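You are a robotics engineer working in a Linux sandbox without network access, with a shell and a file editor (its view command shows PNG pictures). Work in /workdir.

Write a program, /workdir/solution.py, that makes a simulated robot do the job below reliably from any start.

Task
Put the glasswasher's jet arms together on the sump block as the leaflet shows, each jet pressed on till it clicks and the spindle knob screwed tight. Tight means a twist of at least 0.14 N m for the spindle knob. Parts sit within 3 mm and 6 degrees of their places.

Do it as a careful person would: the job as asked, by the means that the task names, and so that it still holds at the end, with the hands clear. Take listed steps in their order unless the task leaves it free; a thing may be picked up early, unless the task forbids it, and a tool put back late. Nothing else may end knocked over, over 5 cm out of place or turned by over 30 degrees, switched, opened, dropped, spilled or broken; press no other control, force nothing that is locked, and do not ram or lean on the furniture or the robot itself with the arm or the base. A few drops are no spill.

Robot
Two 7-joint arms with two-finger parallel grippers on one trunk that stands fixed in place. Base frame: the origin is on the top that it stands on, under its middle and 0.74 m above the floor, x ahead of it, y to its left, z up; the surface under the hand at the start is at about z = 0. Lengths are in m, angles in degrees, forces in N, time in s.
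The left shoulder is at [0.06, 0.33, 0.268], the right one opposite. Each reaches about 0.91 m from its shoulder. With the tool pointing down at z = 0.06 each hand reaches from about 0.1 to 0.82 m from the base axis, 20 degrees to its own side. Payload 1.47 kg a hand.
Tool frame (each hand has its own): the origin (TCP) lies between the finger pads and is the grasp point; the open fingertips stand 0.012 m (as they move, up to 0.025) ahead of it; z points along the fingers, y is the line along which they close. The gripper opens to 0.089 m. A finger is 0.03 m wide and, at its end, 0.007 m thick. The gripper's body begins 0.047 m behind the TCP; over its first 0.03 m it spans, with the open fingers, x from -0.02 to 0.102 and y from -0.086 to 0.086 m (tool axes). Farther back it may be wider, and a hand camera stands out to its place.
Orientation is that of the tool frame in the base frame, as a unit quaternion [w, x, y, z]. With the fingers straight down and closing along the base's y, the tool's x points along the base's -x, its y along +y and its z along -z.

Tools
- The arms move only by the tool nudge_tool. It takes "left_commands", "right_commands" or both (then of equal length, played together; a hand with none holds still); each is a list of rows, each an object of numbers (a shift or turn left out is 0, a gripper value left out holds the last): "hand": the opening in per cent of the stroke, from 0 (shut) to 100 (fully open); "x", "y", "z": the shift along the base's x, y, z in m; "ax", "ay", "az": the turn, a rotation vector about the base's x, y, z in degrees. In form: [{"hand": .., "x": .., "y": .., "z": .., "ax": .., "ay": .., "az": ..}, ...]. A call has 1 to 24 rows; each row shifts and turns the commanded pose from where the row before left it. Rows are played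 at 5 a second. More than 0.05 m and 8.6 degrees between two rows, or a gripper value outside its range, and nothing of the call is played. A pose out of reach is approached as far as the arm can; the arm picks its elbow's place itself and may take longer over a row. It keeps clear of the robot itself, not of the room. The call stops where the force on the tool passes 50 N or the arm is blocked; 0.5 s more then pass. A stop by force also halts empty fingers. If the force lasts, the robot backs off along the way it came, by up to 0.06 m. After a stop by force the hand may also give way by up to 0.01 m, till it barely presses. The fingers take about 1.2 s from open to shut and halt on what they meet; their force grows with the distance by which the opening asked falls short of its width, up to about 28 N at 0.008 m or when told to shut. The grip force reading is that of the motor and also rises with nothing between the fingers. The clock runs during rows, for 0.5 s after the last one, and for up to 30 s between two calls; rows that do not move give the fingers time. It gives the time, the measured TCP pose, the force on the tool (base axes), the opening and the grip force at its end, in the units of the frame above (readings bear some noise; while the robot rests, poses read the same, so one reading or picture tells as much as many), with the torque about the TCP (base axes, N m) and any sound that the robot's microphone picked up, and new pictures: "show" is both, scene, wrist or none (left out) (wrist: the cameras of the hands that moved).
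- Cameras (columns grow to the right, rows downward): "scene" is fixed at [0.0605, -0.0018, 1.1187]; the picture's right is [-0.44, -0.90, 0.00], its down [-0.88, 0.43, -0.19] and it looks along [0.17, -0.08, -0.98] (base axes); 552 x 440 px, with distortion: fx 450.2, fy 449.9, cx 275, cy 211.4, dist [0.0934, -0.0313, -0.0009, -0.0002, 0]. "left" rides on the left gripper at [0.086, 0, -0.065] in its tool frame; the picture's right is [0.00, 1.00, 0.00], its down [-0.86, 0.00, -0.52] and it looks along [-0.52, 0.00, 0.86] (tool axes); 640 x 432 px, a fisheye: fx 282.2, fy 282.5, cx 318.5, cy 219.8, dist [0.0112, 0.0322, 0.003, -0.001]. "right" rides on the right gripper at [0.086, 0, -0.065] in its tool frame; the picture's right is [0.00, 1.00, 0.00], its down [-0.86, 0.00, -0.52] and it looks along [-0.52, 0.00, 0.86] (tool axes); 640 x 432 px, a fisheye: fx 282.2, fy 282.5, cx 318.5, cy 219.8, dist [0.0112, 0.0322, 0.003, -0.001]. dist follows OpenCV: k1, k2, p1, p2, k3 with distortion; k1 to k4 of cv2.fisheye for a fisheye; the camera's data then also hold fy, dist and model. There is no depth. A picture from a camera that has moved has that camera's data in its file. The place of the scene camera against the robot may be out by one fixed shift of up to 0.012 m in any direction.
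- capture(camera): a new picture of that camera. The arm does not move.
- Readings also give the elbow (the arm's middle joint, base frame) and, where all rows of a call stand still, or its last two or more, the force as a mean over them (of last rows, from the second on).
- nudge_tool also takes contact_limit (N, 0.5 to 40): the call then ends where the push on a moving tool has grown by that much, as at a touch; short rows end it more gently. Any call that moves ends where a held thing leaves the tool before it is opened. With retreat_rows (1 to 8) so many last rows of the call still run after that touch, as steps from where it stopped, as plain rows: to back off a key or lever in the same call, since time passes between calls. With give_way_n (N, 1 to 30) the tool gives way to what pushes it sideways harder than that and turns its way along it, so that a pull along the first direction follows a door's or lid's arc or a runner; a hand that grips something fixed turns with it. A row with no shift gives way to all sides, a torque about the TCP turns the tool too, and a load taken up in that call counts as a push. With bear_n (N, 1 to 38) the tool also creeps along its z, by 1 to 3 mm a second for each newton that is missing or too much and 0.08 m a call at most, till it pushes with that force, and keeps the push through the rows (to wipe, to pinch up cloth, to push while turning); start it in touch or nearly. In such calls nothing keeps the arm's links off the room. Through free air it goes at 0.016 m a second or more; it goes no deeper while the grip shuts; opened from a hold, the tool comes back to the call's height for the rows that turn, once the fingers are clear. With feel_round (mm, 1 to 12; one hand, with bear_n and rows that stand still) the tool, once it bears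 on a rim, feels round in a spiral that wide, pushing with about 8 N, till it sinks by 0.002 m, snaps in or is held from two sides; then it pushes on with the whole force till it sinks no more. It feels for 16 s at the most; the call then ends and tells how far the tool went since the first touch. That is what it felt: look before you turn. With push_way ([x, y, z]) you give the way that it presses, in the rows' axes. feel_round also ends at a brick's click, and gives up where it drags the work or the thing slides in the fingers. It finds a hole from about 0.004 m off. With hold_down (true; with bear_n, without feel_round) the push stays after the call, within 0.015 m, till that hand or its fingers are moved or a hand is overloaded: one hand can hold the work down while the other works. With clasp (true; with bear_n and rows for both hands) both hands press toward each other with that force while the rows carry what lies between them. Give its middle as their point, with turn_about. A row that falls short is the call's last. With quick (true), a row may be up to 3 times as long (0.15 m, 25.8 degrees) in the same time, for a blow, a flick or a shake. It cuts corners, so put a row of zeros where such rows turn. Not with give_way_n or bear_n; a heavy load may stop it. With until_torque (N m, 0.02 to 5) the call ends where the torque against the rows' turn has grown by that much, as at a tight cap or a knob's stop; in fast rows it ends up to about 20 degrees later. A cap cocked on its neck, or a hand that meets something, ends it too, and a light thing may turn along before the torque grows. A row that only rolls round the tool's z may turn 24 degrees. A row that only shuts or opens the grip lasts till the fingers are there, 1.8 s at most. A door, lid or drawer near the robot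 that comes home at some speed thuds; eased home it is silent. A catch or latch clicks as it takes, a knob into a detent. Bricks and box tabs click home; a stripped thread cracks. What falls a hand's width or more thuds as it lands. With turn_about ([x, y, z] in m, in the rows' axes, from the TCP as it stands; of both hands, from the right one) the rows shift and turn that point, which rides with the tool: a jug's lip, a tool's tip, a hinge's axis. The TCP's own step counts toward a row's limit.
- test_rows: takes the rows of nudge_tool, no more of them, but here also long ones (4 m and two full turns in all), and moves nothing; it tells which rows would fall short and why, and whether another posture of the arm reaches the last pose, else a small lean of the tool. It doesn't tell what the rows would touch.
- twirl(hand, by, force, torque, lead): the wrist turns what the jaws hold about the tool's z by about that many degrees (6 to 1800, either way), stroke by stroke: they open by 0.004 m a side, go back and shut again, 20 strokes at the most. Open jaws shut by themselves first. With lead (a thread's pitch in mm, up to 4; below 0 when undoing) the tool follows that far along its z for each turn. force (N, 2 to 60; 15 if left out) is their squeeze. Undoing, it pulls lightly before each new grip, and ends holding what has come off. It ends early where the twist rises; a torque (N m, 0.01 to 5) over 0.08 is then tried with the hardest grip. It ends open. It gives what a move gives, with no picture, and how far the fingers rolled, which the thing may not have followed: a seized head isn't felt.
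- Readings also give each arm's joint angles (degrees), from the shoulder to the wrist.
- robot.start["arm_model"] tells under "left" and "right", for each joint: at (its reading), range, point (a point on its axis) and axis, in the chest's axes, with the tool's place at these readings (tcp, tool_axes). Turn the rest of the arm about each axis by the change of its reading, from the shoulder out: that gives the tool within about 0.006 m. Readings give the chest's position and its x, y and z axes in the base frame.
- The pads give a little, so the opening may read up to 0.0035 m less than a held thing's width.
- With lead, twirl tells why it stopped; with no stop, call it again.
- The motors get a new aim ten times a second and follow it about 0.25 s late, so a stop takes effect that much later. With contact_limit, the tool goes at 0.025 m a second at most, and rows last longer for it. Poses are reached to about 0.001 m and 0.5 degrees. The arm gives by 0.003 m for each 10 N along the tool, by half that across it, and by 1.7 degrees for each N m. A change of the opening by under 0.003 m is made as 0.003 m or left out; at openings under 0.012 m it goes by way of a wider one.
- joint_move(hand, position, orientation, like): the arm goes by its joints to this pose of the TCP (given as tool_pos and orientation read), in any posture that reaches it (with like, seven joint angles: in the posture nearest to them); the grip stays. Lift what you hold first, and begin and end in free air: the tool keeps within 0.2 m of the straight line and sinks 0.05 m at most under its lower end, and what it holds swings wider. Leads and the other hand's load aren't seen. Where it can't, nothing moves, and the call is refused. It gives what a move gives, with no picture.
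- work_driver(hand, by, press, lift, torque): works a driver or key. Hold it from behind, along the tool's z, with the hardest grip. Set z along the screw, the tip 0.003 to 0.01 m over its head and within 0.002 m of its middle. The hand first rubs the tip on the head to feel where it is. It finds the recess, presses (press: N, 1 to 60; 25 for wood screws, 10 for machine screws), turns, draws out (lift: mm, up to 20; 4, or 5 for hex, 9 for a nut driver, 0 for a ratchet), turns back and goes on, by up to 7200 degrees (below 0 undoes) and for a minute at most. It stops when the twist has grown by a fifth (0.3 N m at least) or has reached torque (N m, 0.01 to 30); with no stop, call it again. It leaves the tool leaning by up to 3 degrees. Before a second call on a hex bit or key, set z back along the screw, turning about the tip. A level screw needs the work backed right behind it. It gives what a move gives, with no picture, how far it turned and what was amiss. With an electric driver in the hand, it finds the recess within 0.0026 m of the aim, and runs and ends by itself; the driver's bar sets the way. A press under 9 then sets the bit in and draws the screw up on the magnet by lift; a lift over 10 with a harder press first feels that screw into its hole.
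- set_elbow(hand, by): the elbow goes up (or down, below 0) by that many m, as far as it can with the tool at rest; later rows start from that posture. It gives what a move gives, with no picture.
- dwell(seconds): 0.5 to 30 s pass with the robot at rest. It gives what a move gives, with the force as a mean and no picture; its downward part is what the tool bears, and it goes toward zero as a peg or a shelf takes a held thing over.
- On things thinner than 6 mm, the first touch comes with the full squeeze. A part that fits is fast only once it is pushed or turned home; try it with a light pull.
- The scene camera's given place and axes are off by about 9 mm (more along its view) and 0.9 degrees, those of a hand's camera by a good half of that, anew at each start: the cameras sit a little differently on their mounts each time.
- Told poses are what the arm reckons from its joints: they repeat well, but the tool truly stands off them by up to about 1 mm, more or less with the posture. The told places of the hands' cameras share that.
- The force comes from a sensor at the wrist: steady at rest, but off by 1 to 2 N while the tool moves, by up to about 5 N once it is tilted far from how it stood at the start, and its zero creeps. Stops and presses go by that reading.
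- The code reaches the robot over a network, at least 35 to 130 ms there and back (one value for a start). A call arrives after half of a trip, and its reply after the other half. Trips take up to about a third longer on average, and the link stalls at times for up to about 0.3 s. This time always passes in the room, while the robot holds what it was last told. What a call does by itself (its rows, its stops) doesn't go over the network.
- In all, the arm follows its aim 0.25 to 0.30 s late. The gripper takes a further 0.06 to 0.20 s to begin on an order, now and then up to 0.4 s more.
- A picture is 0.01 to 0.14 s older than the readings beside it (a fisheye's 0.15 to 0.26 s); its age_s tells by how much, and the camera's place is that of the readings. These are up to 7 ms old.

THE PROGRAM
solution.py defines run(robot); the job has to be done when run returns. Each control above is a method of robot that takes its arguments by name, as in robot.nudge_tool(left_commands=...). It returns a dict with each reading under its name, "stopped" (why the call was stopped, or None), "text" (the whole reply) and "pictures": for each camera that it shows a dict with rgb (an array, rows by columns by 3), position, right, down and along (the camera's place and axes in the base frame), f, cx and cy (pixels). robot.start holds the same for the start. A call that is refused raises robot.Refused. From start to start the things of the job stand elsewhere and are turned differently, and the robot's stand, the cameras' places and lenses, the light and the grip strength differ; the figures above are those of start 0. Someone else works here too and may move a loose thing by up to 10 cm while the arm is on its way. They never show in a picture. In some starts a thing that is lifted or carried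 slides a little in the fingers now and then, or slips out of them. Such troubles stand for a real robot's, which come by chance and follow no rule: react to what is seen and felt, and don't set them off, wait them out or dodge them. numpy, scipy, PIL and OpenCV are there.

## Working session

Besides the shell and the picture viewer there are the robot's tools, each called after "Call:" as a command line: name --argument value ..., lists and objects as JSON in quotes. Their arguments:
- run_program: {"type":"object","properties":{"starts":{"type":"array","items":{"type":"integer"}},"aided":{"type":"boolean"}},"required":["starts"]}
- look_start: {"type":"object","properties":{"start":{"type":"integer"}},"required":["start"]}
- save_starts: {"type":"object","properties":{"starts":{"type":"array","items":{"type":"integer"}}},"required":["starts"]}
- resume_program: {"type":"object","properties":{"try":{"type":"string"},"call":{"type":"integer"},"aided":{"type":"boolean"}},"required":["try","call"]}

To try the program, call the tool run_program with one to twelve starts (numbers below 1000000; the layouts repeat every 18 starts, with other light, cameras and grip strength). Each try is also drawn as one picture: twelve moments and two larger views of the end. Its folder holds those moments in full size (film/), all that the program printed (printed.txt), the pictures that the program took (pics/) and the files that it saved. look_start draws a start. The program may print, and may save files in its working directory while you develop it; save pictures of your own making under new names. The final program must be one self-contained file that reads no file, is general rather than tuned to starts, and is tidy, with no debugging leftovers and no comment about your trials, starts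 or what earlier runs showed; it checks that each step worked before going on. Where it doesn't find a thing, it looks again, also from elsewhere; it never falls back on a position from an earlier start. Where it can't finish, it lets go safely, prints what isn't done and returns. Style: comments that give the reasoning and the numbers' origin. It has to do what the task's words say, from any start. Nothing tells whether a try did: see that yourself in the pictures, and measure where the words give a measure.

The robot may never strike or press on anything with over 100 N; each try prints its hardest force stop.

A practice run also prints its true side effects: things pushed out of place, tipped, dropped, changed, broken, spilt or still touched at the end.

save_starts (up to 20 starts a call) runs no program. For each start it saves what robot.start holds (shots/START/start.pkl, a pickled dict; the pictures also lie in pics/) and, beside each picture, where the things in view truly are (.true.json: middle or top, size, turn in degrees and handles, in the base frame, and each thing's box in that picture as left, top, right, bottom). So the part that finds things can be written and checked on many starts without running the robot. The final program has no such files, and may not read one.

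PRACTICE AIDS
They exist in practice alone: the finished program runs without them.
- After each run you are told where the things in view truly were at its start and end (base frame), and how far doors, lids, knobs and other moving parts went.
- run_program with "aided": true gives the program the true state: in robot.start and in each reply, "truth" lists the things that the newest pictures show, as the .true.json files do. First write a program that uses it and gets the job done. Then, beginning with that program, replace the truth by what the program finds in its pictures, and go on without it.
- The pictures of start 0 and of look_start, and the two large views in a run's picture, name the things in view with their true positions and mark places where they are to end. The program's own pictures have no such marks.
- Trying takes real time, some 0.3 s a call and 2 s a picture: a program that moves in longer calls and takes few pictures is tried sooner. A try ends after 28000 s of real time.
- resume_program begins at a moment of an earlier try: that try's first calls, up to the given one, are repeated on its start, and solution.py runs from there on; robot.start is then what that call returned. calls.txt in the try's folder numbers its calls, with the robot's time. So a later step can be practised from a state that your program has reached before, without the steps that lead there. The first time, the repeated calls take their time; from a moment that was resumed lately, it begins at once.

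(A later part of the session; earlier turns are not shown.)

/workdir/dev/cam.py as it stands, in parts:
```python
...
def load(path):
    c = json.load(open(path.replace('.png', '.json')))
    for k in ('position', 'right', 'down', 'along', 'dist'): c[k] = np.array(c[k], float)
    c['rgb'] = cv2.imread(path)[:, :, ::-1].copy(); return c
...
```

```bash
cd /workdir && cat src/j_*.py
```

```text
# ------------------------------------------------------------------------------------- the job

# Where each hand looks from, 0.28 m up: x, y and the way its camera faces. Together they show all
# that the hands can reach. The second round looks past whatever hid a part from the first.
LOOKOUTS = (
    {"left": ((0.35, 0.25, 90), (0.45, 0.10, 0), (0.42, 0.22, 180), (0.30, 0.05, 180), (0.33, 0.05, -90)),
     "right": ((0.33, -0.45, -90), (0.42, -0.20, 0), (0.33, -0.30, 90), (0.30, -0.15, 180),
               (0.42, -0.42, 180))},
    {"left": ((0.40, 0.35, 135), (0.45, 0.28, 45), (0.20, 0.08, -135), (0.45, 0.00, -135)),
     "right": ((0.42, -0.40, -45), (0.20, -0.55, -135), (0.20, -0.08, 135), (0.45, -0.30, 135))})

ATTEMPTS = 4


class Job:
    def __init__(self, robot):
        self.robot = robot
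        self.hands = [Hand(robot, side) for side in ("left", "right")]
        self.scene = Scene(self.hands)

    # -- getting about

    def route(self, hand, posture, obstacles):
        """Postures that lead to this one clear of the obstacles, or None."""
        arm, obstacles = hand.arm, obstacles[obstacles[:, 2] > 0.1]
        boxes = np.vstack([gripper_boxes(hand.width)] + ([load_box(hand.load)] if hand.load else []))

        def room(joints):
            return min(clearance(obstacles, *arm.forward(joints)[:2], boxes),
                       arm_clearance(obstacles, arm, joints))

        def tucked(joints):
            """The same swing and roll, with the hand drawn in and up."""
            inner = arm.solve(vec(arm.shoulder[:2] + (0.27, 0), 0.33), pointing_down(180))
            return np.r_[joints[0], inner[1:6], joints[6]]

        start, least = hand.joints, min(0.02, room(hand.joints) - 0.002, room(posture) - 0.002)
        if room(posture) < 0.002:
            return None
        for vias in ([], [tucked(start)], [tucked(posture)], [tucked(start), tucked(posture)],
                     [tucked(start), tucked(np.r_[posture[:6], start[6]]), tucked(posture)],
                     [tucked(start), tucked(np.r_[start[:6], posture[6]]), tucked(posture)]):
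            legs = list(zip([start] + vias, vias + [posture]))
            if all(room(joints) >= least for a, b in legs for joints in np.linspace(a, b, 14)):
                # A swing has to keep near the straight line, so a long one is made in parts.
                return [joints for a, b in legs
                        for joints in np.linspace(a, b, 2 + int(abs(a[0] - b[0]) / 1.2))[1:]]
        return None

    def swing(self, hand, posture, obstacles):
        if np.abs(hand.joints - posture).max() < 0.02:
            return True
        route = [posture] if obstacles is None else self.route(hand, posture, obstacles)
        return route is not None and all(hand.swing(joints) for joints in route)

    def travel(self, hand, posture):
        """Parks the other arm and goes to a posture at travel height; tells whether it got there."""
        scene, idle = self.scene, self.scene.other(hand)
        # Before the first look nothing is known, but nothing on the bench is as high as the hands.
        if scene.fixed is None:
            return self.swing(idle, scene.parked[idle], None) and self.swing(hand, posture, None)
        self.swing(idle, scene.parked[idle], scene.obstacles(idle))
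        return self.swing(hand, posture, scene.obstacles(hand))

    def go_over(self, ways):
        """Travels to the first of the approaches that the robot accepts, and gives it."""
        for way in islice(ways, 4):
            if self.travel(way.hand, way.posture) and way.hand.reaches((way.pos, way.rot)):
                return way
        return None

    def rise(self, hand):
        """Draws a hand back along its own axis to travel height."""
        posture = posture_over(hand.arm, *hand.aim)
        if hand.pos[2] < TRAVEL_HEIGHTS[-1] - 0.005:
            top = hand.arm.forward(posture)[0] if posture is not None else vec(hand.pos[:2], 0.25)
            hand.try_move(top)

    # -- looking

    def look_round(self, lookouts):
        """Pictures from the lookouts. The first round also calibrates each hand's camera."""
        views, first = [], self.scene.fixed is None
        for hand in self.hands:
            own = []
            for (x, y, yaw), opening in zip(lookouts[hand.side], (1, 0.55, 0.25, 1, 1)):
                posture = hand.arm.solve(vec(x, y, 0.28), pointing_down(yaw))
                if posture is not None and self.travel(hand, posture):
                    hand.set_opening(STROKE * (opening if first else 1))
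                    own.append(hand.look())
            if first:
                hand.mount = calibrate(own)
                for view in own:
                    view.set_mount(hand.mount)
            views += own
        return views

    def survey(self):
        """Finds the block and all the loose parts, looking again from elsewhere if need be."""
        scene, views = self.scene, []
        for lookouts in LOOKOUTS:
            views += self.look_round(lookouts)
            found = scene.find_all(views)
            if found and not scene.missing():
                return
        if not found:
            raise Trouble("the sump block or the leaflet is not to be seen")

    def check_load(self, hand, view):
        """Measures how the load sits between the fingers."""
        held = hand.held()
        turns = 0 if isinstance(held.kind, Round) else 2
        seen, worth = fit_thing([view], held, (0.002, 0.0004, 0, 0, 0.5, turns), axes=held.rot)
        hand.hold(seen)
        return view.past([seen])

    def measure_block(self, view, edges=edges_of, span=0.006):
        turns = 1 if edges is edges_of else 0
        return fit_thing([view.past(view.screens + self.scene.fitted())], self.scene.block,
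                         (0.002, 0.002, 0, 0, 0, turns), ((0, span, 0.001), (1, span, 0.001)), edges=edges)

    def measure_arm(self, step, view, shift, swing):
        """Measures how a mounted arm is turned, which it does freely; gives the arm as it stands."""
        scene, seat = self.scene, self.scene.seat(step)
        arm, worth = fit_thing([view.past(view.screens + scene.fitted(step))], seat,
                               (0.002, 0.002, 0, 0, 0, 3), axes=seat.rot,
                               search=((0, shift, shift / 2), (1, shift, shift / 3), (5, swing, swing / 12)))
        if worth < 0.35:
            raise Trouble(f"the {step.kind.name} is not where it was")
        scene.turned[step] += wrap(arm.yaw - seat.yaw)
        return arm

    def check_block(self, view):
        """Makes sure from travel height, where a picture is good to 4 mm, that nothing has moved."""
        block, worth = self.measure_block(view, span=0.008)
        if worth < 0.25:
            raise Trouble("the block is not where it was")
        if apart(block.pos, self.scene.block.pos) > 0.005:
            self.scene.block = block

    # -- taking and leaving

    def pick(self, part, ways):
        """Takes a part by one of the approaches; gives the hand, or None if none of them served."""
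        way = self.go_over(ways)
        if not way:
            return None
        hand, kind = way.hand, part.kind
        hand.set_opening(way.opening)
        # With the fingertips 7 cm up nothing on the bench can touch them, even if it has moved.
        hand.move(way.back(0.07 - kind.grip), way.rot)
        turns = 0 if isinstance(kind, Round) else 2
        seen, worth = fit_thing([hand.look()], part, (0.003, 0.003, 0, 0, 0, turns),
                                ((0, 0.009, 0.001), (1, 0.009, 0.001)))
        if worth < 0.4:
            raise Trouble(f"the {kind.name} is not where it was")
        # The part's own x is taken to run along the hand camera's view.
        yaw = yaw_of(way.rot) + (wrap(seen.yaw - yaw_of(way.rot), 180) if turns else 0)
        seen = standing(kind, seen.pos, yaw)
        way.pos, way.rot = grip_pose(seen, yaw, lean_of(way.rot))
        hand.move(way.back(kind.height + 0.005 - kind.grip), way.rot)
        if not hand.try_move(way.pos, way.rot, contact_limit=5) and hand.pos[2] > way.pos[2] + 0.002:
            raise Trouble(f"the fingers met something beside the {kind.name}")
        hand.set_opening(0)
        self.scene.loose.remove(part)
        hand.hold(seen)
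        hand.load.pos[1] = 0        # the jaws centre it
        self.check_load(hand, hand.look())
        hand.move(way.back(0.05))
        self.check_load(hand, hand.look())
        self.rise(hand)
        return hand

    def let_go(self, hand):
        part, hand.load = hand.held(), None
        hand.set_opening(2 * part.kind.radius + 0.011)
        return part

    def set_down(self, hand, holds):
        """Stands the load on a free place from which one of the `holds` can take it."""
        way = self.go_over(self.scene.ways_to_set_down(hand, hand.load, holds))
        if not way:
            raise Trouble(f"there is no free place for the {hand.load.kind.name}")
        hand.move(way.back(0.015), way.rot)
        hand.move(way.pos + 0.008 * UP)
        hand.lower(0.010, 3, step=0.002)
        part = self.let_go(hand)
        self.scene.loose.append(standing(part.kind, part.pos * (1, 1, 0), part.yaw))
        self.rise(hand)

    def shift(self, part, holds):
        """Moves a part to where it is easier to take; tells whether any hand could."""
        for lean in LEANS:
            for hand in sorted(self.hands, key=lambda hand: strain(hand, part.pos)):
                if self.pick(part, self.scene.ways_to_pick(part, hand, lean)):
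                    self.set_down(hand, holds)
                    return True
        return False

    def fetch(self, step):
        """Takes a part for this step in such a way that it can be fitted; gives the hand."""
        scene = self.scene
        holds = scene.holds_for(step)
        if not holds or not scene.parts(step.kind):
            raise Trouble(f"no {step.kind.name} is to be seen" if holds else "no hand reaches its seat")
        for _ in range(2):
            choices = [(strain(hand, part.pos, lean) + strain(hand, scene.seat(step).pos), hand, lean, part)
                       for hand, lean in holds for part in scene.parts(step.kind)]
            for _, hand, lean, part in sorted(choices, key=lambda choice: choice[0]):
                if self.pick(part, scene.ways_to_pick(part, hand, lean)):
                    return hand
            if not any(self.shift(part, holds) for part in scene.parts(step.kind)):
                break
        raise Trouble(f"no hand can take the {step.kind.name}")

    # -- fitting

    def bring(self, hand, pos, yaw=None):
        """Moves the load's foot to a place, upright."""
        hand.move(*tool_pose(hand.load, pos, hand.held().yaw if yaw is None else yaw))

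    def sink(self, hand, level):
        """Lowers the load till its foot is on `level`, feeling for the way where it catches."""
        for _ in range(4):
            hand.lower(hand.held().pos[2] - level + 0.001, 4)
            if hand.held().pos[2] < level + 0.003:
                return
            hand.play([{}] * 3, bear_n=10, feel_round=3, push_way=[0, 0, -1])
            if hand.held().pos[2] < level + 0.003:
                return
        raise Trouble(f"the {hand.load.kind.name} does not go in")

    def put_in_well(self, hand, step):
        scene = self.scene
        self.check_block(self.check_load(hand, hand.look()))
        self.bring(hand, vec(scene.seat(step).pos[:2], step.entry + 0.02))
        block, worth = self.measure_block(self.check_load(hand, hand.look()))
        if worth > 0.25:
            scene.block = block
        self.bring(hand, vec(scene.seat(step).pos[:2], step.entry + 0.005))
        self.sink(hand, step.level)

    def centre_on_spindle(self, hand, step):
        scene, is_arm = self.scene, isinstance(step.kind, JetArm)
        over, yaw = vec(scene.block.pos[:2], step.entry + 0.02), hand.held().yaw
        # The load would hide the spindle, so it is first held ahead of it or, if long, beside it.
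        offsets = [(0.02, 0, 0)] * (not is_arm) + [(0, 0.035, 0), (0, -0.035, 0), (0, 0, 0)]
        for offset in offsets:
            pose = tool_pose(hand.load, over + turn("z", yaw) @ offset, yaw)
            if clearance(scene.obstacles(hand), *pose, gripper_boxes(hand.width)) > 0.005 and hand.reaches(pose):
                hand.move(*pose)
                break
        view = self.check_load(hand, hand.look())
        block, worth = self.measure_block(view, spindle_edges)
        if worth < 0.35:
            raise Trouble("the spindle is not where it was")
        scene.block = block
        if is_arm:
            yaw += wrap(scene.seat(step).yaw - yaw, 180)
        self.bring(hand, vec(block.pos[:2], step.entry + 0.005), yaw)

    def slip_on_spindle(self, hand, step):
        self.centre_on_spindle(hand, step)
        self.sink(hand, step.release)

    def screw_on(self, hand, step):
        self.centre_on_spindle(hand, step)
        hand.lower(0.015, 4)
        over_foot = hand.pos[2] - hand.held().pos[2]
        # The job asks for 0.14 N m, and the wrist's reading is good to about 0.04. The thread is
        # M8, with 1.25 mm a turn, and takes about six turns.
        for _ in range(6):
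            if hand.twirl(torque=0.24, lead=1.25):
                break
        else:
            raise Trouble("the knob does not get tight")
        print("knob foot", hand.pos[2] - over_foot)

    def find_nipple(self, hand, step):
        """Looks at the nipple from close by; gives the place where the jet's foot belongs."""
        scene = self.scene
        self.bring(hand, scene.seat(step).pos + 0.022 * UP)
        view = self.check_load(hand, hand.look())
        arm = self.measure_arm(step.arm, view, 0.003, 3)
        near, worth = fit_thing([view.past(view.screens + scene.fitted(step.arm) + [scene.spindle()])], arm,
                                (0.001, 0.001, 0, 0, 0, 0),
                                edges=lambda thing, view: nipple_edges(thing, step.x, view))
        return (near if worth > 0.35 else arm).carry(vec(step.x, 0, arm.kind.height))

    def press_on(self, hand, step):
        view = self.check_load(hand, hand.look())
        self.check_block(view)
        self.measure_arm(step.arm, view, 0.004, 15)
        for attempt in range(3):
            self.bring(hand, self.find_nipple(hand, step) + 0.010 * UP)
            hand.heard = ""
            # The jet arm has play on the spindle and dips by up to 14 mm before it bears.
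            hand.lower(0.025, 3)
            if attempt:
                hand.play([{}] * 3, bear_n=10, feel_round=3, push_way=[0, 0, -1])
            if hand.press_home(32 + 4 * attempt):
                return
            hand.move(hand.aim[0] + 0.02 * UP)
        raise Trouble(f"the {step.kind.name} does not click")

    def clear_ahead(self, step):
        """Before an arm goes on, moves the parts that it would hang over."""
        for part in self.scene.in_the_way(step) if isinstance(step.kind, JetArm) else ():
            holds = self.scene.holds_for([later for later in STEPS if later.kind is part.kind][-1])
            if holds:
                self.shift(part, holds)

    def fit(self, step):
        scene = self.scene
        self.clear_ahead(step)
        hand = self.fetch(step)
        way = self.go_over(scene.ways_to_seat(step, hand, hand.load))
        if not way:
            scene.barred.add((step, hand, round(lean_of(hand.load.rot.T) / 8)))
            raise Trouble(f"the {step.kind.name} cannot be brought to its seat")
        if step.arm:
            self.press_on(hand, step)
        elif step.kind in WELLS:
            self.put_in_well(hand, step)
        elif step.kind is KNOB:
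            self.screw_on(hand, step)
        else:
            self.slip_on_spindle(hand, step)
        if hand.load:
            self.let_go(hand)
        scene.done.append(step)
        hand.move(hand.aim[0] - 0.06 * hand.rot[:, 2])
        self.check_seated(step, hand.look())
        self.rise(hand)

    def check_seated(self, step, view):
        seat = self.scene.seat(step)
        part, worth = fit_thing([view.past(self.scene.fitted(step))], seat, (0.0005, 0.0005, 0.002, 0, 0, 0))

    def square(self, step):
        """Turns a mounted arm back to its place by closing the fingers loosely round one end."""
        scene = self.scene
        for _ in range(4):
            way = self.go_over(scene.ways_to_straddle(step))
            if not way:
                raise Trouble(f"no hand reaches the {step.kind.name}")
            hand = way.hand
            hand.set_opening(way.opening)
            # Measured in one picture, the block and the arm share the camera's errors.
            view = hand.look()
            self.check_block(view)
            block, _ = self.measure_block(view)
            off = wrap(self.measure_arm(step, view, 0.004, 15).yaw - block.yaw - step.yaw, 180)
            print("off", off)
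            # The outermost jets are 3 mm off their places once the arm is 1.4 degrees off its own.
            if abs(off) < 0.7:
                return
            hand.move(way.back(0.04), way.rot)
            arm = self.measure_arm(step, hand.look(), 0.003, 3)
            arm.rot = turn("z", -off) @ arm.rot
            along, aside, _ = arm.local(way.pos)
            pos = way.pos - aside * arm.rot[:, 1]
            hand.move(pos + 0.035 * UP)
            if hand.try_move(pos, contact_limit=4):
                # The arm is widest at the fingers' inner edges; 1 mm of play keeps them from squeezing.
                hand.set_opening(step.kind.width_at(abs(along) - 0.016) + 0.001)
                hand.set_opening(way.opening)
                scene.turned[step] -= off
            self.rise(hand)
        raise Trouble(f"the {step.kind.name} does not stay in its place")

    # -- the whole

    def free_hands(self):
        for hand in self.hands:
            self.rise(hand)
            if hand.load:
                self.set_down(hand, [(hand, 0)])

    def insist(self, action, step):
        """Tries a step again after trouble, each time with empty hands and a fresh look round."""
        for attempt in range(ATTEMPTS):
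            try:
                if attempt or not self.scene.block:
                    self.free_hands()
                    self.survey()
                action(step)
                return True
            except (Trouble, self.robot.Refused) as trouble:
                print(f"Trouble: {trouble}.")
        return False

    def retire(self):
        """Leaves both hands empty and folded away."""
        try:
            self.free_hands()
        except Trouble as trouble:
            print(f"Trouble: {trouble}.")
        for hand in self.hands if self.scene.block else ():
            self.swing(hand, self.scene.parked[hand], self.scene.obstacles(hand))

    def carry_out(self):
        tasks = [(self.fit, step) for step in STEPS if step not in self.scene.done] + [(self.square, WASH), (self.square, RINSE)]
        while tasks and self.insist(*tasks[0]):
            del tasks[0]
        self.retire()
        left = ", ".join(f"{action.__name__} the {step.kind.name}" for action, step in tasks)
        print(f"Not done: {left}." if tasks else "The jet arms are put together.")


def run(robot):
    Job(robot).carry_out()
```

```bash
cd /workdir && ls dev runs view | head -120 && cat dev/wrap.py dev/wrap2.py dev/build.sh dev/blob.py dev/ed.py dev/st.py dev/lib.py
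```

```text
dev:
_blob.py
_stop.py
ba.pkl
ba.py
base.py
blob.py
build.sh
cam.py
e1.py
e2.py
e3.py
e4.py
ed.py
fing.py
kin.py
lg.sh
lib.py
loads.py
met.py
met2.py
met3.py
mounts.pkl
presses.py
replay.py
seg.sh
slides.py
st.py
t.py
t_black.py
t_black2.py
t_dry.py
t_plan.py
t_survey.py
t_sv.py
tr.sh
wrap.py
wrap2.py
x1.py
x2.py
x3.py
x4.py
x5.py

runs:
002_start10
003_start0
004_start0
005_start0
005_start11
005_start2
005_start5
006_start19
006_start21
006_start22
006_start28
006_start31
006_start34
007_start0
008_start0
009_start0
010_start0
011_start0
012_start0
013_start36
013_start37
013_start38
013_start39
013_start40
013_start41
013_start42
013_start43
013_start44
014_start45
014_start46
014_start47
014_start48
014_start49
014_start50
014_start51
014_start52
014_start53
015_start36
015_start49
016_start36
017_start36
018_start54
018_start55
018_start56
018_start57
018_start58
018_start59
018_start60
018_start61
018_start62
018_start63
018_start64
018_start65
019_start0

view:
a.png
b.png
black.png
blk_19.png
blk_21.png
blk_22.png
blk_28.png
blk_31.png
blk_34.png
scenes0.png
scenes1.png
scenes2.png


# ---- development wrapper: logs calls, keeps pictures with their poses
import sys as _sys, pickle as _pickle, time as _time, traceback as _tb
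class _Proxy:
    def __init__(s, robot):
        s._r = robot; s.start = robot.start; s.Refused = robot.Refused; s.n = 0; s.last = robot.start; s.shots = 0; s.truth = None
    def __getattr__(s, name):
        f = getattr(s._r, name)
        def call(**kw):
            s.n += 1
            h = kw.get('hand') or kw.get('camera') or ('left' if 'left_commands' in kw else 'right')
            short = {k: v for k, v in kw.items() if not k.endswith('commands') and k not in ('hand', 'orientation', 'camera', 'like')}
            if 'position' in short: short['position'] = np.round(short['position'], 3).tolist()
            rows = kw.get(h + '_commands')
            if rows is not None:
                tot = {k: round(sum(r.get(k, 0) for r in rows) * (1000 if len(k) == 1 else 1), 1) for k in ('x', 'y', 'z', 'ax', 'ay', 'az')}
                short['rows'] = '%d %s' % (len(rows), ' '.join('%s%+g' % kv for kv in tot.items() if kv[1])) + ''.join(' hand=%.0f' % r['hand'] for r in rows if 'hand' in r)
            try: r = f(**kw)
            except s.Refused as e:
                print('  #%d %s %s %s REFUSED %s' % (s.n, name, h, short, e)); raise
            if name == 'capture':
                d = {k: v for k, v in s.last.items() if k not in ('pictures', 'arm_model')}; d['pictures'] = r['pictures']; d['truth'] = s.truth = r.get('truth')
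                _pickle.dump(d, open('snap_%03d_%s.pkl' % (s.n, h), 'wb')); print('  #%d capture %s' % (s.n, h))
            elif name == 'test_rows':
                if 'fall short' in r['text']: print('  #%d test_rows %s %s: %s' % (s.n, h, short, r['text'][:300]))
            else:
                s.last = r
                extra = {k: v for k, v in r.items() if not k.startswith(('left_', 'right_', 'chest', 'left joints', 'right joints', 'stopped', 'head')) and k not in ('text', 'pictures', 'time_s', 'stopped', 'truth', 'taken')}
                print('  #%d %s %s %s -> %s F%s T%s w%.1f g%.0f t%.0f %s %s' % (s.n, name.split('_')[0], h[0], short, np.round(np.array(r[h + '_tool_pos']) * 1000, 1).tolist(), r[h + '_contact_force'], np.round(r[h + '_torque'], 2).tolist(), r[h + '_width'] * 1000, r[h + '_grasp_force'], r['time_s'], (r['stopped'] or '').split('; the commanded')[0].replace('the force on the tool changed by as much as was asked', 'TOUCH').replace('stopped in row', 'row').replace(' (left hand)', '').replace(' (right hand)', ''), extra or ''))
                if VERBOSE and (name in ('twirl',) or 'feel_round' in kw or 'bear_n' in kw): print('     TEXT', [l for l in r['text'].split('\n') if not l.startswith(('head', 'left_', 'right_', 'chest', 'time_s', 'left joints', 'right joints'))])
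            _sys.stdout.flush()
            return r
        return call
VERBOSE = False
_inner = run
def run(robot):
    np.set_printoptions(suppress=True, linewidth=200)
    out = _sys.stdout; _sys.stdout = open('log.txt', 'w'); t0 = _time.process_time()
    try: _inner(_Proxy(robot))
    except SystemError: pass
    except Exception:
        _tb.print_exc(file=_sys.stdout); print('CRASH', _tb.format_exc()[-250:], file=out)
    print('cpu %.0f' % (_time.process_time() - t0)); _sys.stdout.flush(); _sys.stdout = out


def _enc(t):
    if isinstance(t, Thing): return ('THING', getattr(t.kind, 'name', t.kind), t.pos, t.rot)
    if isinstance(t, (Round, JetArm)): return ('KIND', t.name)
    if isinstance(t, (list, tuple)): return type(t)(_enc(x) for x in t)
    if isinstance(t, dict): return {k: _enc(v) for k, v in t.items()}
    return t
def _dec(t):
    K = {k.name: k for k in ROUND_KINDS + (WASH_ARM, RINSE_ARM)}
    if isinstance(t, tuple) and len(t) == 4 and isinstance(t[0], str) and t[0] == 'THING': return Thing(K.get(t[1], t[1]), t[2], t[3])
    if isinstance(t, tuple) and len(t) == 3 and isinstance(t[0], str): return Thing(K.get(t[0], t[0]), t[1], t[2])
    if isinstance(t, tuple) and len(t) == 2 and isinstance(t[0], str) and t[0] == 'KIND': return K[t[1]]
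    if isinstance(t, (list, tuple)): return type(t)(_dec(x) for x in t)
    if isinstance(t, dict): return {k: _dec(v) for k, v in t.items()}
    return t
def save_state(job, tag):
    d = dict(job.__dict__); d.pop('robot', None); d['hands'] = [(h.mount, h.load) for h in job.hands]
    _pickle.dump(_enc(d), open('state_%s.pkl' % tag, 'wb')); print('STATE', tag, 'after call', job.hands[0].robot.n)
def load_state(job, blob):
    d = _dec(_pickle.loads(blob))
    for h, (m, l) in zip(job.hands, d.pop('hands')):
        h.mount, h.load = m, l; print('mount', h.side, np.round(m * ([1e3] * 3 + [57.3] * 3), 2))
    job.__dict__.update(d)


# ---- development hooks: log every fit, keep the state after each step
_fit_thing = fit_thing
def fit_thing(views, thing, spread, search=(), axes=np.eye(3), edges=edges_of):
    new, worth = _fit_thing(views, thing, spread, search, axes, edges)
    who = _sys._getframe(1).f_code.co_name
    if who not in ('<listcomp>', 'find_block', 'find_jet_arm'):
        extra = ''
        if who == 'check_load':
            fr, w2 = _fit_thing(views, thing, (0.003, 0.0004, 0.003, 0, 4, spread[5]), (), axes, edges)
            v = views[0]; l = fr.seen_from(v.tool_pos, v.tool_rot)
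            extra = 'free %s tilt %.1f w%.2f' % ((l.pos * 1e3).round(1), Rotation.from_matrix(thing.rot.T @ fr.rot).as_rotvec(degrees=True)[1], w2)
        print('FIT %s %s d%s r%s at %s yaw %.1f worth %.2f %s' % (who, getattr(thing.kind, 'name', thing.kind), (((new.pos - thing.pos) @ axes) * 1e3).round(1), Rotation.from_matrix(thing.rot.T @ new.rot).as_rotvec(degrees=True).round(1), (new.pos * 1e3).round(1), new.yaw, worth, extra))
    return new, worth
_calibrate = calibrate
def calibrate(views):
    m = _calibrate(views); print('CAL', np.round(m * ([1e3] * 3 + [57.3] * 3), 2)); return m
def _save(job, tag):
    sc = job.scene; ix = lambda s: STEPS.index(s)
    d = {k: v for k, v in sc.__dict__.items() if k not in ('hands', 'done', 'turned', 'fixed', 'parked', 'barred')}
    d['fixed'] = sc.fixed.astype(np.float32); d['done'] = [ix(s) for s in sc.done]; d['turned'] = {ix(s): v for s, v in sc.turned.items()}; d['hands'] = [(h.mount, h.load) for h in job.hands]
    _pickle.dump(_enc(d), open('state_%s.pkl' % tag, 'wb')); print('STATE', tag, 'after call', job.hands[0].robot.n, 'time', job.hands[0].robot.last['time_s'])
    for h in job.hands:
        if tag == 'sv': print('mount', h.side, np.round(h.mount * ([1e3] * 3 + [57.3] * 3), 3))
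def _load(job, blob):
    d = _dec(_pickle.loads(blob)); sc = job.scene
    for h, (m, l) in zip(job.hands, d.pop('hands')):
        h.mount, h.load = m, l; print('mount', h.side, np.round(m * ([1e3] * 3 + [57.3] * 3), 3))
    sc.done = [STEPS[i] for i in d.pop('done')]; sc.turned = {STEPS[i]: v for i, v in d.pop('turned').items()}; d['fixed'] = d['fixed'].astype(float)
    sc.__dict__.update(d); sc.parked = {h: parking(h, sc.fixed) for h in job.hands}
def _hook(name, after=None, before=None):
    f = getattr(Job, name)
    def g(self, *a, **k):
        if before: before(self, *a)
        r = f(self, *a, **k)
        if after: after(self, *a)
        return r
    g.__name__ = name; setattr(Job, name, g)
def _surveyed(job):
    sc = job.scene
    print('SURVEY', '; '.join('%s %s%s' % (getattr(t.kind, 'name', t.kind), (t.pos[:2] * 1e3).round().astype(int), '' if isinstance(t.kind, Round) and t.rot[2, 2] > .9 else ' %.0f' % t.yaw) for t in [sc.block, sc.leaflet] + sc.loose), 'MISSING', [k.name for k in sc.missing()])
    if not hasattr(job, '_sv'): job._sv = 1; _save(job, 'sv')
    if globals().get('STOP_AT') == 'sv': raise SystemError('stop')
def _stepped(job, step):
    _save(job, str(STEPS.index(step)))
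    if globals().get('STOP_AT') == STEPS.index(step): raise SystemError('stop')
_hook('survey', _surveyed)
_hook('fit', _stepped, lambda job, step: print('STEP', STEPS.index(step), step.kind.name, step.x))
_hook('square', None, lambda job, step: print('STEP square', step.kind.name))
_hook('shift', None, lambda job, part, *a: print('SHIFT', part.kind.name, part.pos.round(3)))
_init = Job.__init__
def _init2(self, robot):
    if 'BLOB' in globals(): robot.start.setdefault('arm_model', ARM_MODEL)
    _init(self, robot)
    if 'BLOB' in globals(): _load(self, BLOB); self._sv = 1
Job.__init__ = _init2
VERBOSE = True
#!/bin/bash
# build.sh [extra dev files]: concatenates the sources (and dev files) into solution.py
cd /workdir; cat src/*.py "$@" > solution.py; python -m py_compile solution.py && wc -l solution.py
# blob.py RUN TAG: writes dev/_blob.py with that state and the arm model; prints the call to resume from
import sys,pickle,re
run,tag=sys.argv[1:3]; s=int(re.search(r'start(\d+)',run)[1])
st=pickle.load(open(f'/workdir/shots/{s%18}/start.pkl','rb'))
open('/workdir/dev/_blob.py','w').write('BLOB = %r\nARM_MODEL = %r\n'%(open(f'/workdir/runs/{run}/state_{tag}.pkl','rb').read(),st['arm_model']))
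log=open(f'/workdir/runs/{run}/log.txt').read(); t=float(re.search(r'STATE %s after call \d+ time ([\d.]+)'%tag,log)[1])
calls=[c.split() for c in open(f'/workdir/runs/{run}/calls.txt').read().strip().split('\n')]
print('resume at',[c for c in calls if abs(float(c[1])-t)<0.35])
def sub(path, old, new):
    path='/workdir/'+path; s=open(path).read(); assert s.count(old)==1,(path,old,s.count(old)); open(path,'w').write(s.replace(old,new))
def between(path,a,b,new):
    path='/workdir/'+path; s=open(path).read(); i=s.index(a); j=s.index(b,i); open(path,'w').write(s[:i]+new+s[j:])
A,B,C,D,E,F,G,H,I,J=['src/'+n+'.py' for n in 'a_geometry b_kit c_gripper d_view e_shapes f_find g_hand h_room i_scene j_job'.split()]
exec(open('/workdir/dev/lib.py').read())
src=open('/workdir/dev/wrap.py').read(); import pickle as _pickle
exec(src[src.index('def _enc'):src.index('def save_state')])
class R: pass
def scene_of(run,tag='sv'):
    s=int(re.search(r'start(\d+)',run)[1]); r=R(); r.start=pickle.load(open(f'/workdir/shots/{s%18}/start.pkl','rb'))
    job=Job(r); d=_dec(pickle.load(open(f'/workdir/runs/{run}/state_{tag}.pkl','rb'))); sc=job.scene
    for h,(m,l) in zip(job.hands,d.pop('hands')): h.mount,h.load=m,l
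    sc.done=[STEPS[i] for i in d.pop('done')]; sc.turned={STEPS[i]:v for i,v in d.pop('turned').items()}; d['fixed']=d['fixed'].astype(float); sc.__dict__.update(d); sc.parked={h:parking(h,sc.fixed) for h in job.hands}
    return job,s
np.set_printoptions(suppress=True,linewidth=200)
import glob,pickle,time,json,sys
for f in sorted(glob.glob('/workdir/src/*.py')): exec(compile(open(f).read(),f,'exec'))
def mk(r,h,mount=np.zeros(6)):
    q=r[h+'_orientation']; return View(r['pictures'][h],np.array(r[h+'_tool_pos']),Rotation.from_quat([*q[1:],q[0]]).as_matrix(),r[h+'_width'],mount)
def survey_views(run,verbose=False):
    out=[]
    for h in ('left','right'):
        vs=[mk(pickle.load(open(f,'rb')),h) for f in sorted(glob.glob(f'{run}/snap*_{h}_sv.pkl'))]
        m,q=calibrate(vs)
        if verbose: print(run,h,np.round(m*([1e3]*3+[57.3]*3),2),round(q,2))
        for v in vs: v.set_mount(m)
        out+=vs
    return out
def truth(start):
    seen={}
    for c in ['scene','left','right']:
        for th in json.load(open(f'/workdir/shots/{start%18}/pics/000_{c}.true.json'))['things']: seen[(th['name'],tuple(th['centre']))]=th
    return list(seen.values())
def save(name,im): cv2.imwrite(f'/workdir/view/{name}.png',np.clip(im,0,255).astype(np.uint8)[...,::-1] if im.ndim==3 else np.clip(im,0,255).astype(np.uint8))
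import re
def mounts(run):
    out={}
    for l in open(run+'/log.txt'):
        m=re.match(r'mount (\w+) \[(.*)\]',l)
        if m: out[m[1]]=np.array(m[2].split(),float)/([1e3]*3+[57.3]*3)
    return out
def snap(run,n,mrun=None):
    f=glob.glob(f'{run}/snap_{n:03d}_*.pkl')[0]; h='left' if 'left' in f.split('/')[-1] else 'right'
    r=pickle.load(open(f,'rb')); v=mk(r,h,mounts(mrun or run)[h]); v.truth=r.get('truth'); v.raw=r['pictures'][h]['rgb']; return v
def crop(v,at,size=90,zoom=4,things=(),gain=1.5,edges=None):
    u,w=v.project(np.array(at,float)).astype(int); pad=cv2.copyMakeBorder(v.raw,300,300,300,300,cv2.BORDER_CONSTANT)
    sx,sy=(size,size) if np.isscalar(size) else size
    im=pad[w+300-sy:w+300+sy,u+300-sx:u+300+sx].astype(np.float32)
    im=(255*np.clip(im*gain/255,0,1)**0.8).astype(np.uint8); im=cv2.resize(im,None,fx=zoom,fy=zoom,interpolation=cv2.INTER_CUBIC)
    for t in things:
        e=t.carry((edges or edges_of)(t,v))[:,0]; e=e[v.sees(e)]
        for p in v.project(e): cv2.circle(im,(int(((p[0]-u+sx+0.5)*zoom-0.5)*4),int(((p[1]-w+sy+0.5)*zoom-0.5)*4)),4,(255,0,255),-1,cv2.LINE_AA,2)
    return im
```

View /workdir/start0/pics/000_scene.png

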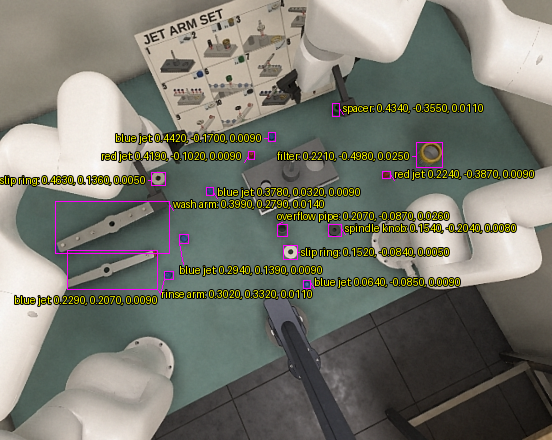

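```bash
cd /workdir && cat dev/presses.py && python dev/presses.py 018 | cut -c1-200 | head -90
```

```text
import re,glob,sys,numpy as np
num=r'[-+]?[\d.]+'
def parse(run):
    out=[];step=None;cur=None;load=None
    for l in open(run+'/log.txt'):
        if l.startswith('STEP'): step=l.split()[1]
        if l.startswith('FIT check_load'): 
            load=np.array(re.search(r' at \[(.*?)\]',l)[1].split(),float)
        if l.startswith('FIT find_nipple'): cur=dict(step=step,rows=[],w=float(re.search(r'worth ([\d.]+)',l)[1]),over=last[2]-load[2]); out.append(cur)
        m=re.match(r'  #(\d+) nudge (\w) (\{.*?\}) -> \[(.*?)\] F\[(.*?)\] T\[(.*?)\] w([\d.]+)',l)
        if m:
            last=np.array(m[4].split(','),float); F=np.array(m[5].split(','),float)
            if cur is not None:
                up=re.search(r'z\+',m[3])
                if up and len(cur['rows'])>1: cur=None; continue
                cur['rows'].append((int(m[1]),m[2],m[3],last,F,'snap' in l))
    return out
if __name__=='__main__':
  for run in sorted(glob.glob('/workdir/runs/'+sys.argv[1]+'*')):
    txt=[]
    for p in parse(run):
        r=p['rows']
        if len(r)<2: continue
        lev=94.8 if int(p['step'])<10 else 130.8
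        foot=lambda row:row[3][2]-p['over']-lev
        sn=[i for i,x in enumerate(r) if x[5]]
        e=r[sn[0]] if sn else r[-1]; pre=r[sn[0]-1] if sn else r[-1]
        txt.append('%s%s %.1f>%.1f F%.0f%s'%(p['step'],r[0][1],foot(r[1]),foot(e),pre[4][2],'+' if sn else 'x'))
    print(run[-2:],'|'.join(txt[:int(sys.argv[2]) if len(sys.argv)>2 else 99]))
54 4r 0.8>-2.2 F12+|5r 0.4>-2.3 F13+|6r 6.3>-5.4 F36x|6r -2.4>-6.3 F40x|6r -3.6>-7.1 F45x|6r -2.2>-5.3 F17+|7l -2.7>-5.1 F9+|8r -0.6>-8.6 F15+|9r 0.8>-10.3 F34x|9r -2.8>-10.0 F46x|9r 0.5>-11.3 F34x|9r
55 4r -0.2>-2.2 F14+|5r 0.5>-2.2 F12+|6r -0.7>-5.0 F17+|7l -2.5>-6.7 F24+|8r -5.1>-7.7 F10+
56 4r 5.4>-2.0 F15+|5r 0.9>-2.5 F12+|6r -2.5>-4.6 F10+|7l -2.7>-4.8 F12+|8l -4.9>-7.9 F13+|9l 1.0>-10.3 F36x|9l -7.6>-11.4 F44x|9l -2.0>-12.9 F44x|9l -4.9>-8.5 F16+|12l -6.3>-14.1 F35x|12l -6.1>-8.9 F
57 4r 5.2>-2.4 F15+|5r 0.6>-2.4 F17+|6r 4.0>-4.9 F13+|7l -2.8>-8.7 F38x|7l -6.4>-8.9 F40x|7l -6.0>-6.8 F4x|7l 0.4>-8.6 F36x|7l -6.5>-9.5 F46x|7l -1.5>-8.5 F47x|7l -3.1>-7.2 F24+|8r 0.4>-12.2 F36x|8r -
58 4r 4.6>-1.9 F6+|5r 4.5>-2.5 F10+|6r 4.6>-4.8 F11+|7l -2.8>-5.1 F8+|8r -5.0>-7.9 F9+|9l -5.0>-7.8 F10+|12r -6.0>-14.7 F35x|13r -2.8>-13.7 F17+
59 4r 5.4>-3.9 F37x|4r 4.7>-3.6 F41x|4r 2.0>-4.2 F46x|4r 3.0>-4.5 F34x|4r 2.4>-5.2 F40x|4r 1.0>-4.4 F45x|4r 0.6>-3.7 F23+|5r 0.7>-2.4 F9+|6r 1.9>-5.3 F16+|7l -2.7>-5.2 F12+|8r -0.7>-8.7 F15+|9l -4.9>-
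60 4r 5.4>-2.2 F11+|5r 1.1>-3.7 F36x|5r 2.3>-3.7 F41x|5r 4.1>-3.0 F45x|5r 4.3>-2.2 F10+|6r -2.6>-5.6 F20+|7r -2.5>-6.3 F36x|7r -0.1>-6.2 F46x|7r 1.2>-6.2 F46x|7r -2.3>-6.8 F37x|7r 1.3>-6.4 F40x|7r -0.
61 4r 5.9>-3.0 F20+|5r 1.3>-2.3 F13+|6r 2.8>-5.2 F11+|7l -2.6>-5.9 F19+|8r -5.0>-8.2 F13+|9l -5.0>-8.6 F16+|12r -5.8>-13.5 F18+|13l -6.6>-14.8 F35x|13l -1.9>-15.0 F43x|13l -2.8>-13.7 F44x|13l -7.0>-15
62 4r 4.5>-2.4 F17+|5r 1.6>-2.6 F21+|6r -2.4>-2.4 F0+|7r 3.1>-8.6 F34x|7r -5.4>-8.2 F45x|7r 3.1>-7.4 F48x|7r 3.2>-6.3 F39x|7r -4.6>-6.3 F45x|7r -5.0>-5.1 F6x|7r -1.8>-5.4 F16+|8r 0.5>-9.8 F37x|8r -7.3
63 4r 5.2>-2.2 F14+|5r 1.3>-2.4 F17+|6r 6.1>-4.8 F11+|7l -2.4>-5.0 F13+|8r -4.6>-9.5 F21+|9l 0.8>-10.4 F36x|9l -1.6>-11.6 F38x|9l -2.2>-12.7 F45x|9l -4.7>-7.4 F8+|12r -0.6>-15.6 F37x|12r -2.4>-13.9 F4
64 4l 0.1>-2.6 F17+|5l 4.2>-3.3 F19+|6l -2.8>-5.3 F17+|7r -2.4>-5.0 F17+|8r -15.8>-72.0 F0x|8r -15.3>-97.4 F37x
65 4r -0.3>-2.3 F14+|5l 0.6>-2.3 F16+|6l -2.4>-5.2 F13+|7r -3.4>-6.3 F36x|7r -5.3>-5.8 F5x|7r -4.4>-5.9 F5x|7r -0.1>-8.2 F36x|7r -0.2>-6.6 F38x|7r -0.2>-7.7 F46x|7r 0.5>-8.6 F36x|7r -0.8>-7.5 F40x|7r 
```

```bash
cd /workdir && cat dev/tr.sh dev/seg.sh dev/lg.sh; dev/tr.sh 018 | cut -c1-220 | head -70
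```

```text
#!/bin/bash
# tr.sh PREFIX : troubles of each run, with the step they came in
cd /workdir/runs; for r in $1*; do echo "== $r $(tail -1 $r/log.txt)"; awk '/^STEP/{s=$2} /^  #/{n=$1} /^Trouble/{sub(/^Trouble: /,""); printf "  [%s %s] %s\n", s, n, $0} /^(Not done|Traceback)/{print "  " substr($0,1,70)}' $r/log.txt; done
#!/bin/bash
# seg.sh RUN A B : compact log between call numbers
awk -v a=$2 -v b=$3 '/^  #/{n=substr($1,2)+0} n>=a && n<=b' /workdir/runs/$1/log.txt | grep -v "rows': '1 '}" | grep -v ' capture ' | sed "s/nudge //; s/{'rows': //; s/'contact_limit'/cl/; s/'rows': //; s/'position': //; s/, / /g; s/'//g; s/}//g; s/ T\[[^]]*\]//; s/ t[0-9]* / /; s/  */ /g" | cut -c1-${W:-170}
#!/bin/bash
# lg.sh RUN [from-pattern] : compact log
cut -c1-${W:-210} /workdir/runs/$1/log.txt | sed -n "/${2:-.}/,\$p" | grep -v "rows': '1 '}" | grep -v ' capture ' | sed "s/nudge //; s/{'rows': //; s/'contact_limit'/cl/; s/'rows': //; s/'position': //; s/, / /g; s/'//g; s/}//g"
== 018_start54 cpu 82
  [6 #298] the blue jet does not click.
  [6 #358] the blue jet is no longer between the fingers.
  [9 #568] the wash arm is not where it was.
  [9 #704] the blue jet does not click.
  [11 #848] the red jet is no longer between the fingers.
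  [13 #971] no hand can take the red jet.
  [13 #1011] no hand can take the red jet.
  [13 #1050] no hand can take the red jet.
  [13 #1089] no hand can take the red jet.
  Not done: fit the red jet, fit the slip ring, fit the spindle knob, sq
== 018_start55 cpu 45
  [9 #405] no hand can take the blue jet.
  [9 #475] the right hand was held up on its way.
  [9 #550] the fingers met something beside the blue jet.
  [9 #621] the right hand was held up on its way.
  Not done: fit the blue jet, fit the spacer, fit the rinse arm, fit the
== 018_start56 cpu 47
  [9 #449] the blue jet does not click.
  [12 #670] the red jet does not click.
  [12 #791] the red jet does not click.
  [12 #911] the red jet does not click.
  [12 #1032] the red jet does not click.
  Not done: fit the red jet, fit the red jet, fit the slip ring, fit the
== 018_start57 cpu 66
  [7 #342] the blue jet does not click.
  [7 #463] the blue jet does not click.
  [8 #643] the blue jet does not click.
  [12 #924] the red jet does not click.
  [12 #1070] the red jet does not click.
  [12 #1190] the red jet does not click.
  [12 #1313] the red jet does not click.
  Not done: fit the red jet, fit the red jet, fit the slip ring, fit the
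== 018_start58 cpu 29
== 018_start59 cpu 63
  [4 #187] the blue jet is no longer between the fingers.
  [4 #297] the blue jet does not click.
  [4 #412] the blue jet does not click.
  [9 #714] the blue jet does not click.
  [9 #836] the blue jet does not click.
  [9 #956] the blue jet does not click.
  [9 #1077] the blue jet does not click.
  Not done: fit the blue jet, fit the spacer, fit the rinse arm, fit the
== 018_start60 cpu 87
  [3 #231] the wash arm is no longer between the fingers.
  [5 #403] the blue jet does not click.
  [7 #590] the blue jet does not click.
  [7 #707] the blue jet does not click.
  [7 #776] the blue jet is no longer between the fingers.
  [9 #917] no hand can take the blue jet.
  [9 #991] no hand can take the blue jet.
  [9 #1069] no hand can take the blue jet.
  [9 #1148] no hand can take the blue jet.
  Not done: fit the blue jet, fit the spacer, fit the rinse arm, fit the
== 018_start61 cpu 51
  [2 #133] the slip ring is no longer between the fingers.
  [13 #683] the red jet does not click.
  [13 #808] the red jet does not click.
  [13 #933] the red jet does not click.
  [13 #1058] the red jet does not click.
  Not done: fit the red jet, fit the slip ring, fit the spindle knob, sq
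== 018_start62 cpu 86
  [7 #393] the blue jet does not click.
  [7 #509] the blue jet does not click.
  [8 #669] the blue jet does not click.
  [9 #923] the blue jet does not click.
  [9 #1043] the blue jet does not click.
  [12 #1243] the rinse arm is not where it was.
  [12 #1369] the red jet does not click.
  [12 #1496] the red jet does not click.
```

```bash
cd /workdir && cat dev/x5.py | head -80; grep -v '^  #' runs/019_start0/log.txt | cut -c1-260 | head -70
```

```text
def run(robot):
    import re
    job = Job(robot); sc = job.scene; out = []
    for hand in job.hands:
        idle = sc.other(hand); s = 1 if hand.side == 'left' else -1
        idle.swing(idle.arm.solve(vec(idle.arm.shoulder[:2], 0.33) + 0.27 * heading(-65 * s), pointing_down(-65 * s + 180)))
        hand.set_opening(0.03)
        # toward the other arm's base, own base and the mast, low and high
        for name, base, start in (('other', idle.arm.shoulder, idle.arm.shoulder * (1, 1, 0) + 0.27 * heading(50 * s)), ('own', hand.arm.shoulder, hand.arm.shoulder * (1, 1, 0) + 0.27 * heading(-35 * s)), ('mast', np.zeros(3), 0.25 * heading(0))):
            toward = bearing(base - start)
            for dy in (0, 45, 90, 135, 180, -135, -90, -45):
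                for lean in (0, 22, -22) if dy in (0, 180) else (0,):
                    if s < 0 and dy in (45, 135, -135, -45) and name != 'other': continue
                    j = hand.arm.solve(start + 0.29 * UP, pointing_down(toward + dy, lean))
                    if j is None or not hand.swing(j): continue
                    for z in (0.028, 0.125, 0.2, 0.29):
                        rows = [dict(z=float(z - hand.aim[0][2])), dict(x=float(base[0] - start[0]), y=float(base[1] - start[1]))]
                        t = robot._r.test_rows(**{hand.side + '_commands': rows})['text']
                        out.append(dict(tag=(name, dy, lean, z), side=hand.side, start=vec(start[:2], z), goal=vec(base[:2], z), rot=hand.aim[1], width=hand.width, joints=hand.joints, other=idle.joints, text=t))
            _pickle.dump(out, open('probes.pkl', 'wb'))
cpu 0
```

```bash
cd /workdir && grep -h 'test_rows\|REFUSED' runs/018_start55/log.txt | cut -c1-420 | head -8; echo; grep -h 'test_rows\|REFUSED' runs/018_start64/log.txt | cut -c1-420 | head -4; cat dev/t_dry.py; python - <<'E'
import pickle
s=pickle.load(open('/workdir/shots/1/start.pkl','rb'))
import numpy as np
m=s['arm_model']['left']
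for k,v in m.items(): print(k,np.round(v,3).tolist())
E
```

```text
  #266 joint_move left {'position': [0.216, -0.22, 0.29]} REFUSED it found no way there; nothing moved
  #267 joint_move left {'position': [0.216, -0.22, 0.29]} REFUSED it found no way there; nothing moved
  #268 joint_move left {'position': [0.216, -0.22, 0.29]} REFUSED it found no way there; nothing moved
  #269 joint_move left {'position': [0.216, -0.22, 0.29]} REFUSED it found no way there; nothing moved
  #270 joint_move left {'position': [0.216, -0.257, 0.29]} REFUSED it found no way there; nothing moved
  #271 joint_move left {'position': [0.21, -0.256, 0.29]} REFUSED it found no way there; nothing moved
  #272 joint_move left {'position': [0.204, -0.255, 0.29]} REFUSED it found no way there; nothing moved
  #273 joint_move left {'position': [0.198, -0.252, 0.29]} REFUSED it found no way there; nothing moved

  #249 test_rows left {'rows': '1 x-35 y-0.8 z-87.1 az+0.1'}: left hand would fall short: row 1 (row 1: the arm would meet the other arm; short by 0.013 m and 0.0 degrees; no clear posture reaches the last pose from here; it does with the tool turned by [-15.0, 0.0, 0.0] degrees about the base axes)
  #321 test_rows left {'rows': '1 x-35.5 y+0.4 z-87.4 az-0.1'}: left hand would fall short: row 1 (row 1: the arm would meet the other arm; short by 0.015 m and 0.0 degrees; no clear posture reaches the last pose from here; it does with the tool turned by [-15.0, 0.0, 0.0] degrees about the base axes)
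  #421 joint_move left {'position': [0.225, -0.248, 0.29]} REFUSED it found no way there; nothing moved
  #422 joint_move left {'position': [0.225, -0.248, 0.29]} REFUSED it found no way there; nothing moved
exec(open('/workdir/dev/st.py').read())
# dry run of the planner: the hands are teleported
def dry(run):
    job,s=scene_of(run); sc=job.scene; out=[]; t0=time.time()
    for h in job.hands:
        def swing(j,h=h):
            h.joints=j; h.pos,h.rot=h.arm.forward(j)[:2]; h.aim=h.pos,h.rot; h.n+=1; return True
        h.n=0; h.swing=swing; h.reaches=lambda *a:True
    def pick(part,ways):
        w=job.go_over(ways)
        if not w: return None
        h=w.hand; h.width=2*part.kind.radius; yaw=yaw_of(w.rot)
        h.load=standing(part.kind,part.pos,yaw).seen_from(w.pos,w.rot); sc.loose.remove(part)
        l=round(lean_of(w.rot)); out.append('%s%s%s%s'%(part.kind.name[:2],h.side[0].upper(),l or '','t' if w.opening-h.width<0.01 else '')); return h
    def set_down(h,holds):
        w=job.go_over(sc.ways_to_set_down(h,h.load,holds))
        if not w: raise Trouble('no place')
        p=Thing(h.load.kind,w.pos+w.rot@h.load.pos,w.rot@h.load.rot); sc.loose.append(p); h.load=None; out.append('>(%.2f,%.2f)'%tuple(p.pos[:2]))
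    job.pick,job.set_down=pick,set_down
    for st in STEPS:
        try:
            job.clear_ahead(st)
            h=job.fetch(st); w=job.go_over(sc.ways_to_seat(st,h,h.load))
            if not w: raise Trouble('noseat')
            if st.arm:
                a=round(abs(wrap(yaw_of(w.rot)-sc.seat(st).yaw,180)))
                if a: out[-1]+='@%d'%a
            top=h.pos[2]
            if top<0.28: out[-1]+='^%.2f'%top
        except Trouble as e: out.append('!!%d:%s'%(STEPS.index(st),e))
        for h in job.hands: h.load=None
        sc.done.append(st)
    print(s%18,' '.join(out),'| swings',[h.n for h in job.hands],'t=%.0f'%(time.time()-t0),flush=True)
for run in sys.argv[1:]: dry(run.split('/')[-1])
at [21.37, 18.5, 19.77, 90.51, -6.49, 72.12, -137.82]
range [[-175.0, 175.0], [-116.0, 118.0], [-175.0, 175.0], [-3.0, 181.0], [-175.0, 175.0], [-95.0, 178.0], [-175.0, 175.0]]
point [[0.06, 0.33, 0.0], [0.06, 0.33, 0.0], [0.147, 0.296, 0.278], [0.184, 0.262, 0.262], [0.449, 0.034, 0.23], [0.449, 0.034, 0.23], [0.505, -0.017, 0.133]]
axis [[0.0, 0.0, -1.0], [0.364, 0.931, 0.0], [-0.295, 0.116, -0.948], [0.642, 0.76, -0.107], [-0.705, 0.639, 0.307], [0.672, 0.741, 0.0], [-0.0, -0.0, 1.0]]Traceback (most recent call last):
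  File "<stdin>", line 5, in <module>
    return _wrapfunc(a, 'round', decimals=decimals, out=out)
    return _wrapit(obj, method, *args, **kwds)
    result = getattr(arr, method)(*args, **kwds)
numpy._core._exceptions._UFuncOutputCastingError: Cannot cast ufunc 'multiply' output from dtype('float64') to dtype('bool') with casting rule 'same_kind'
```

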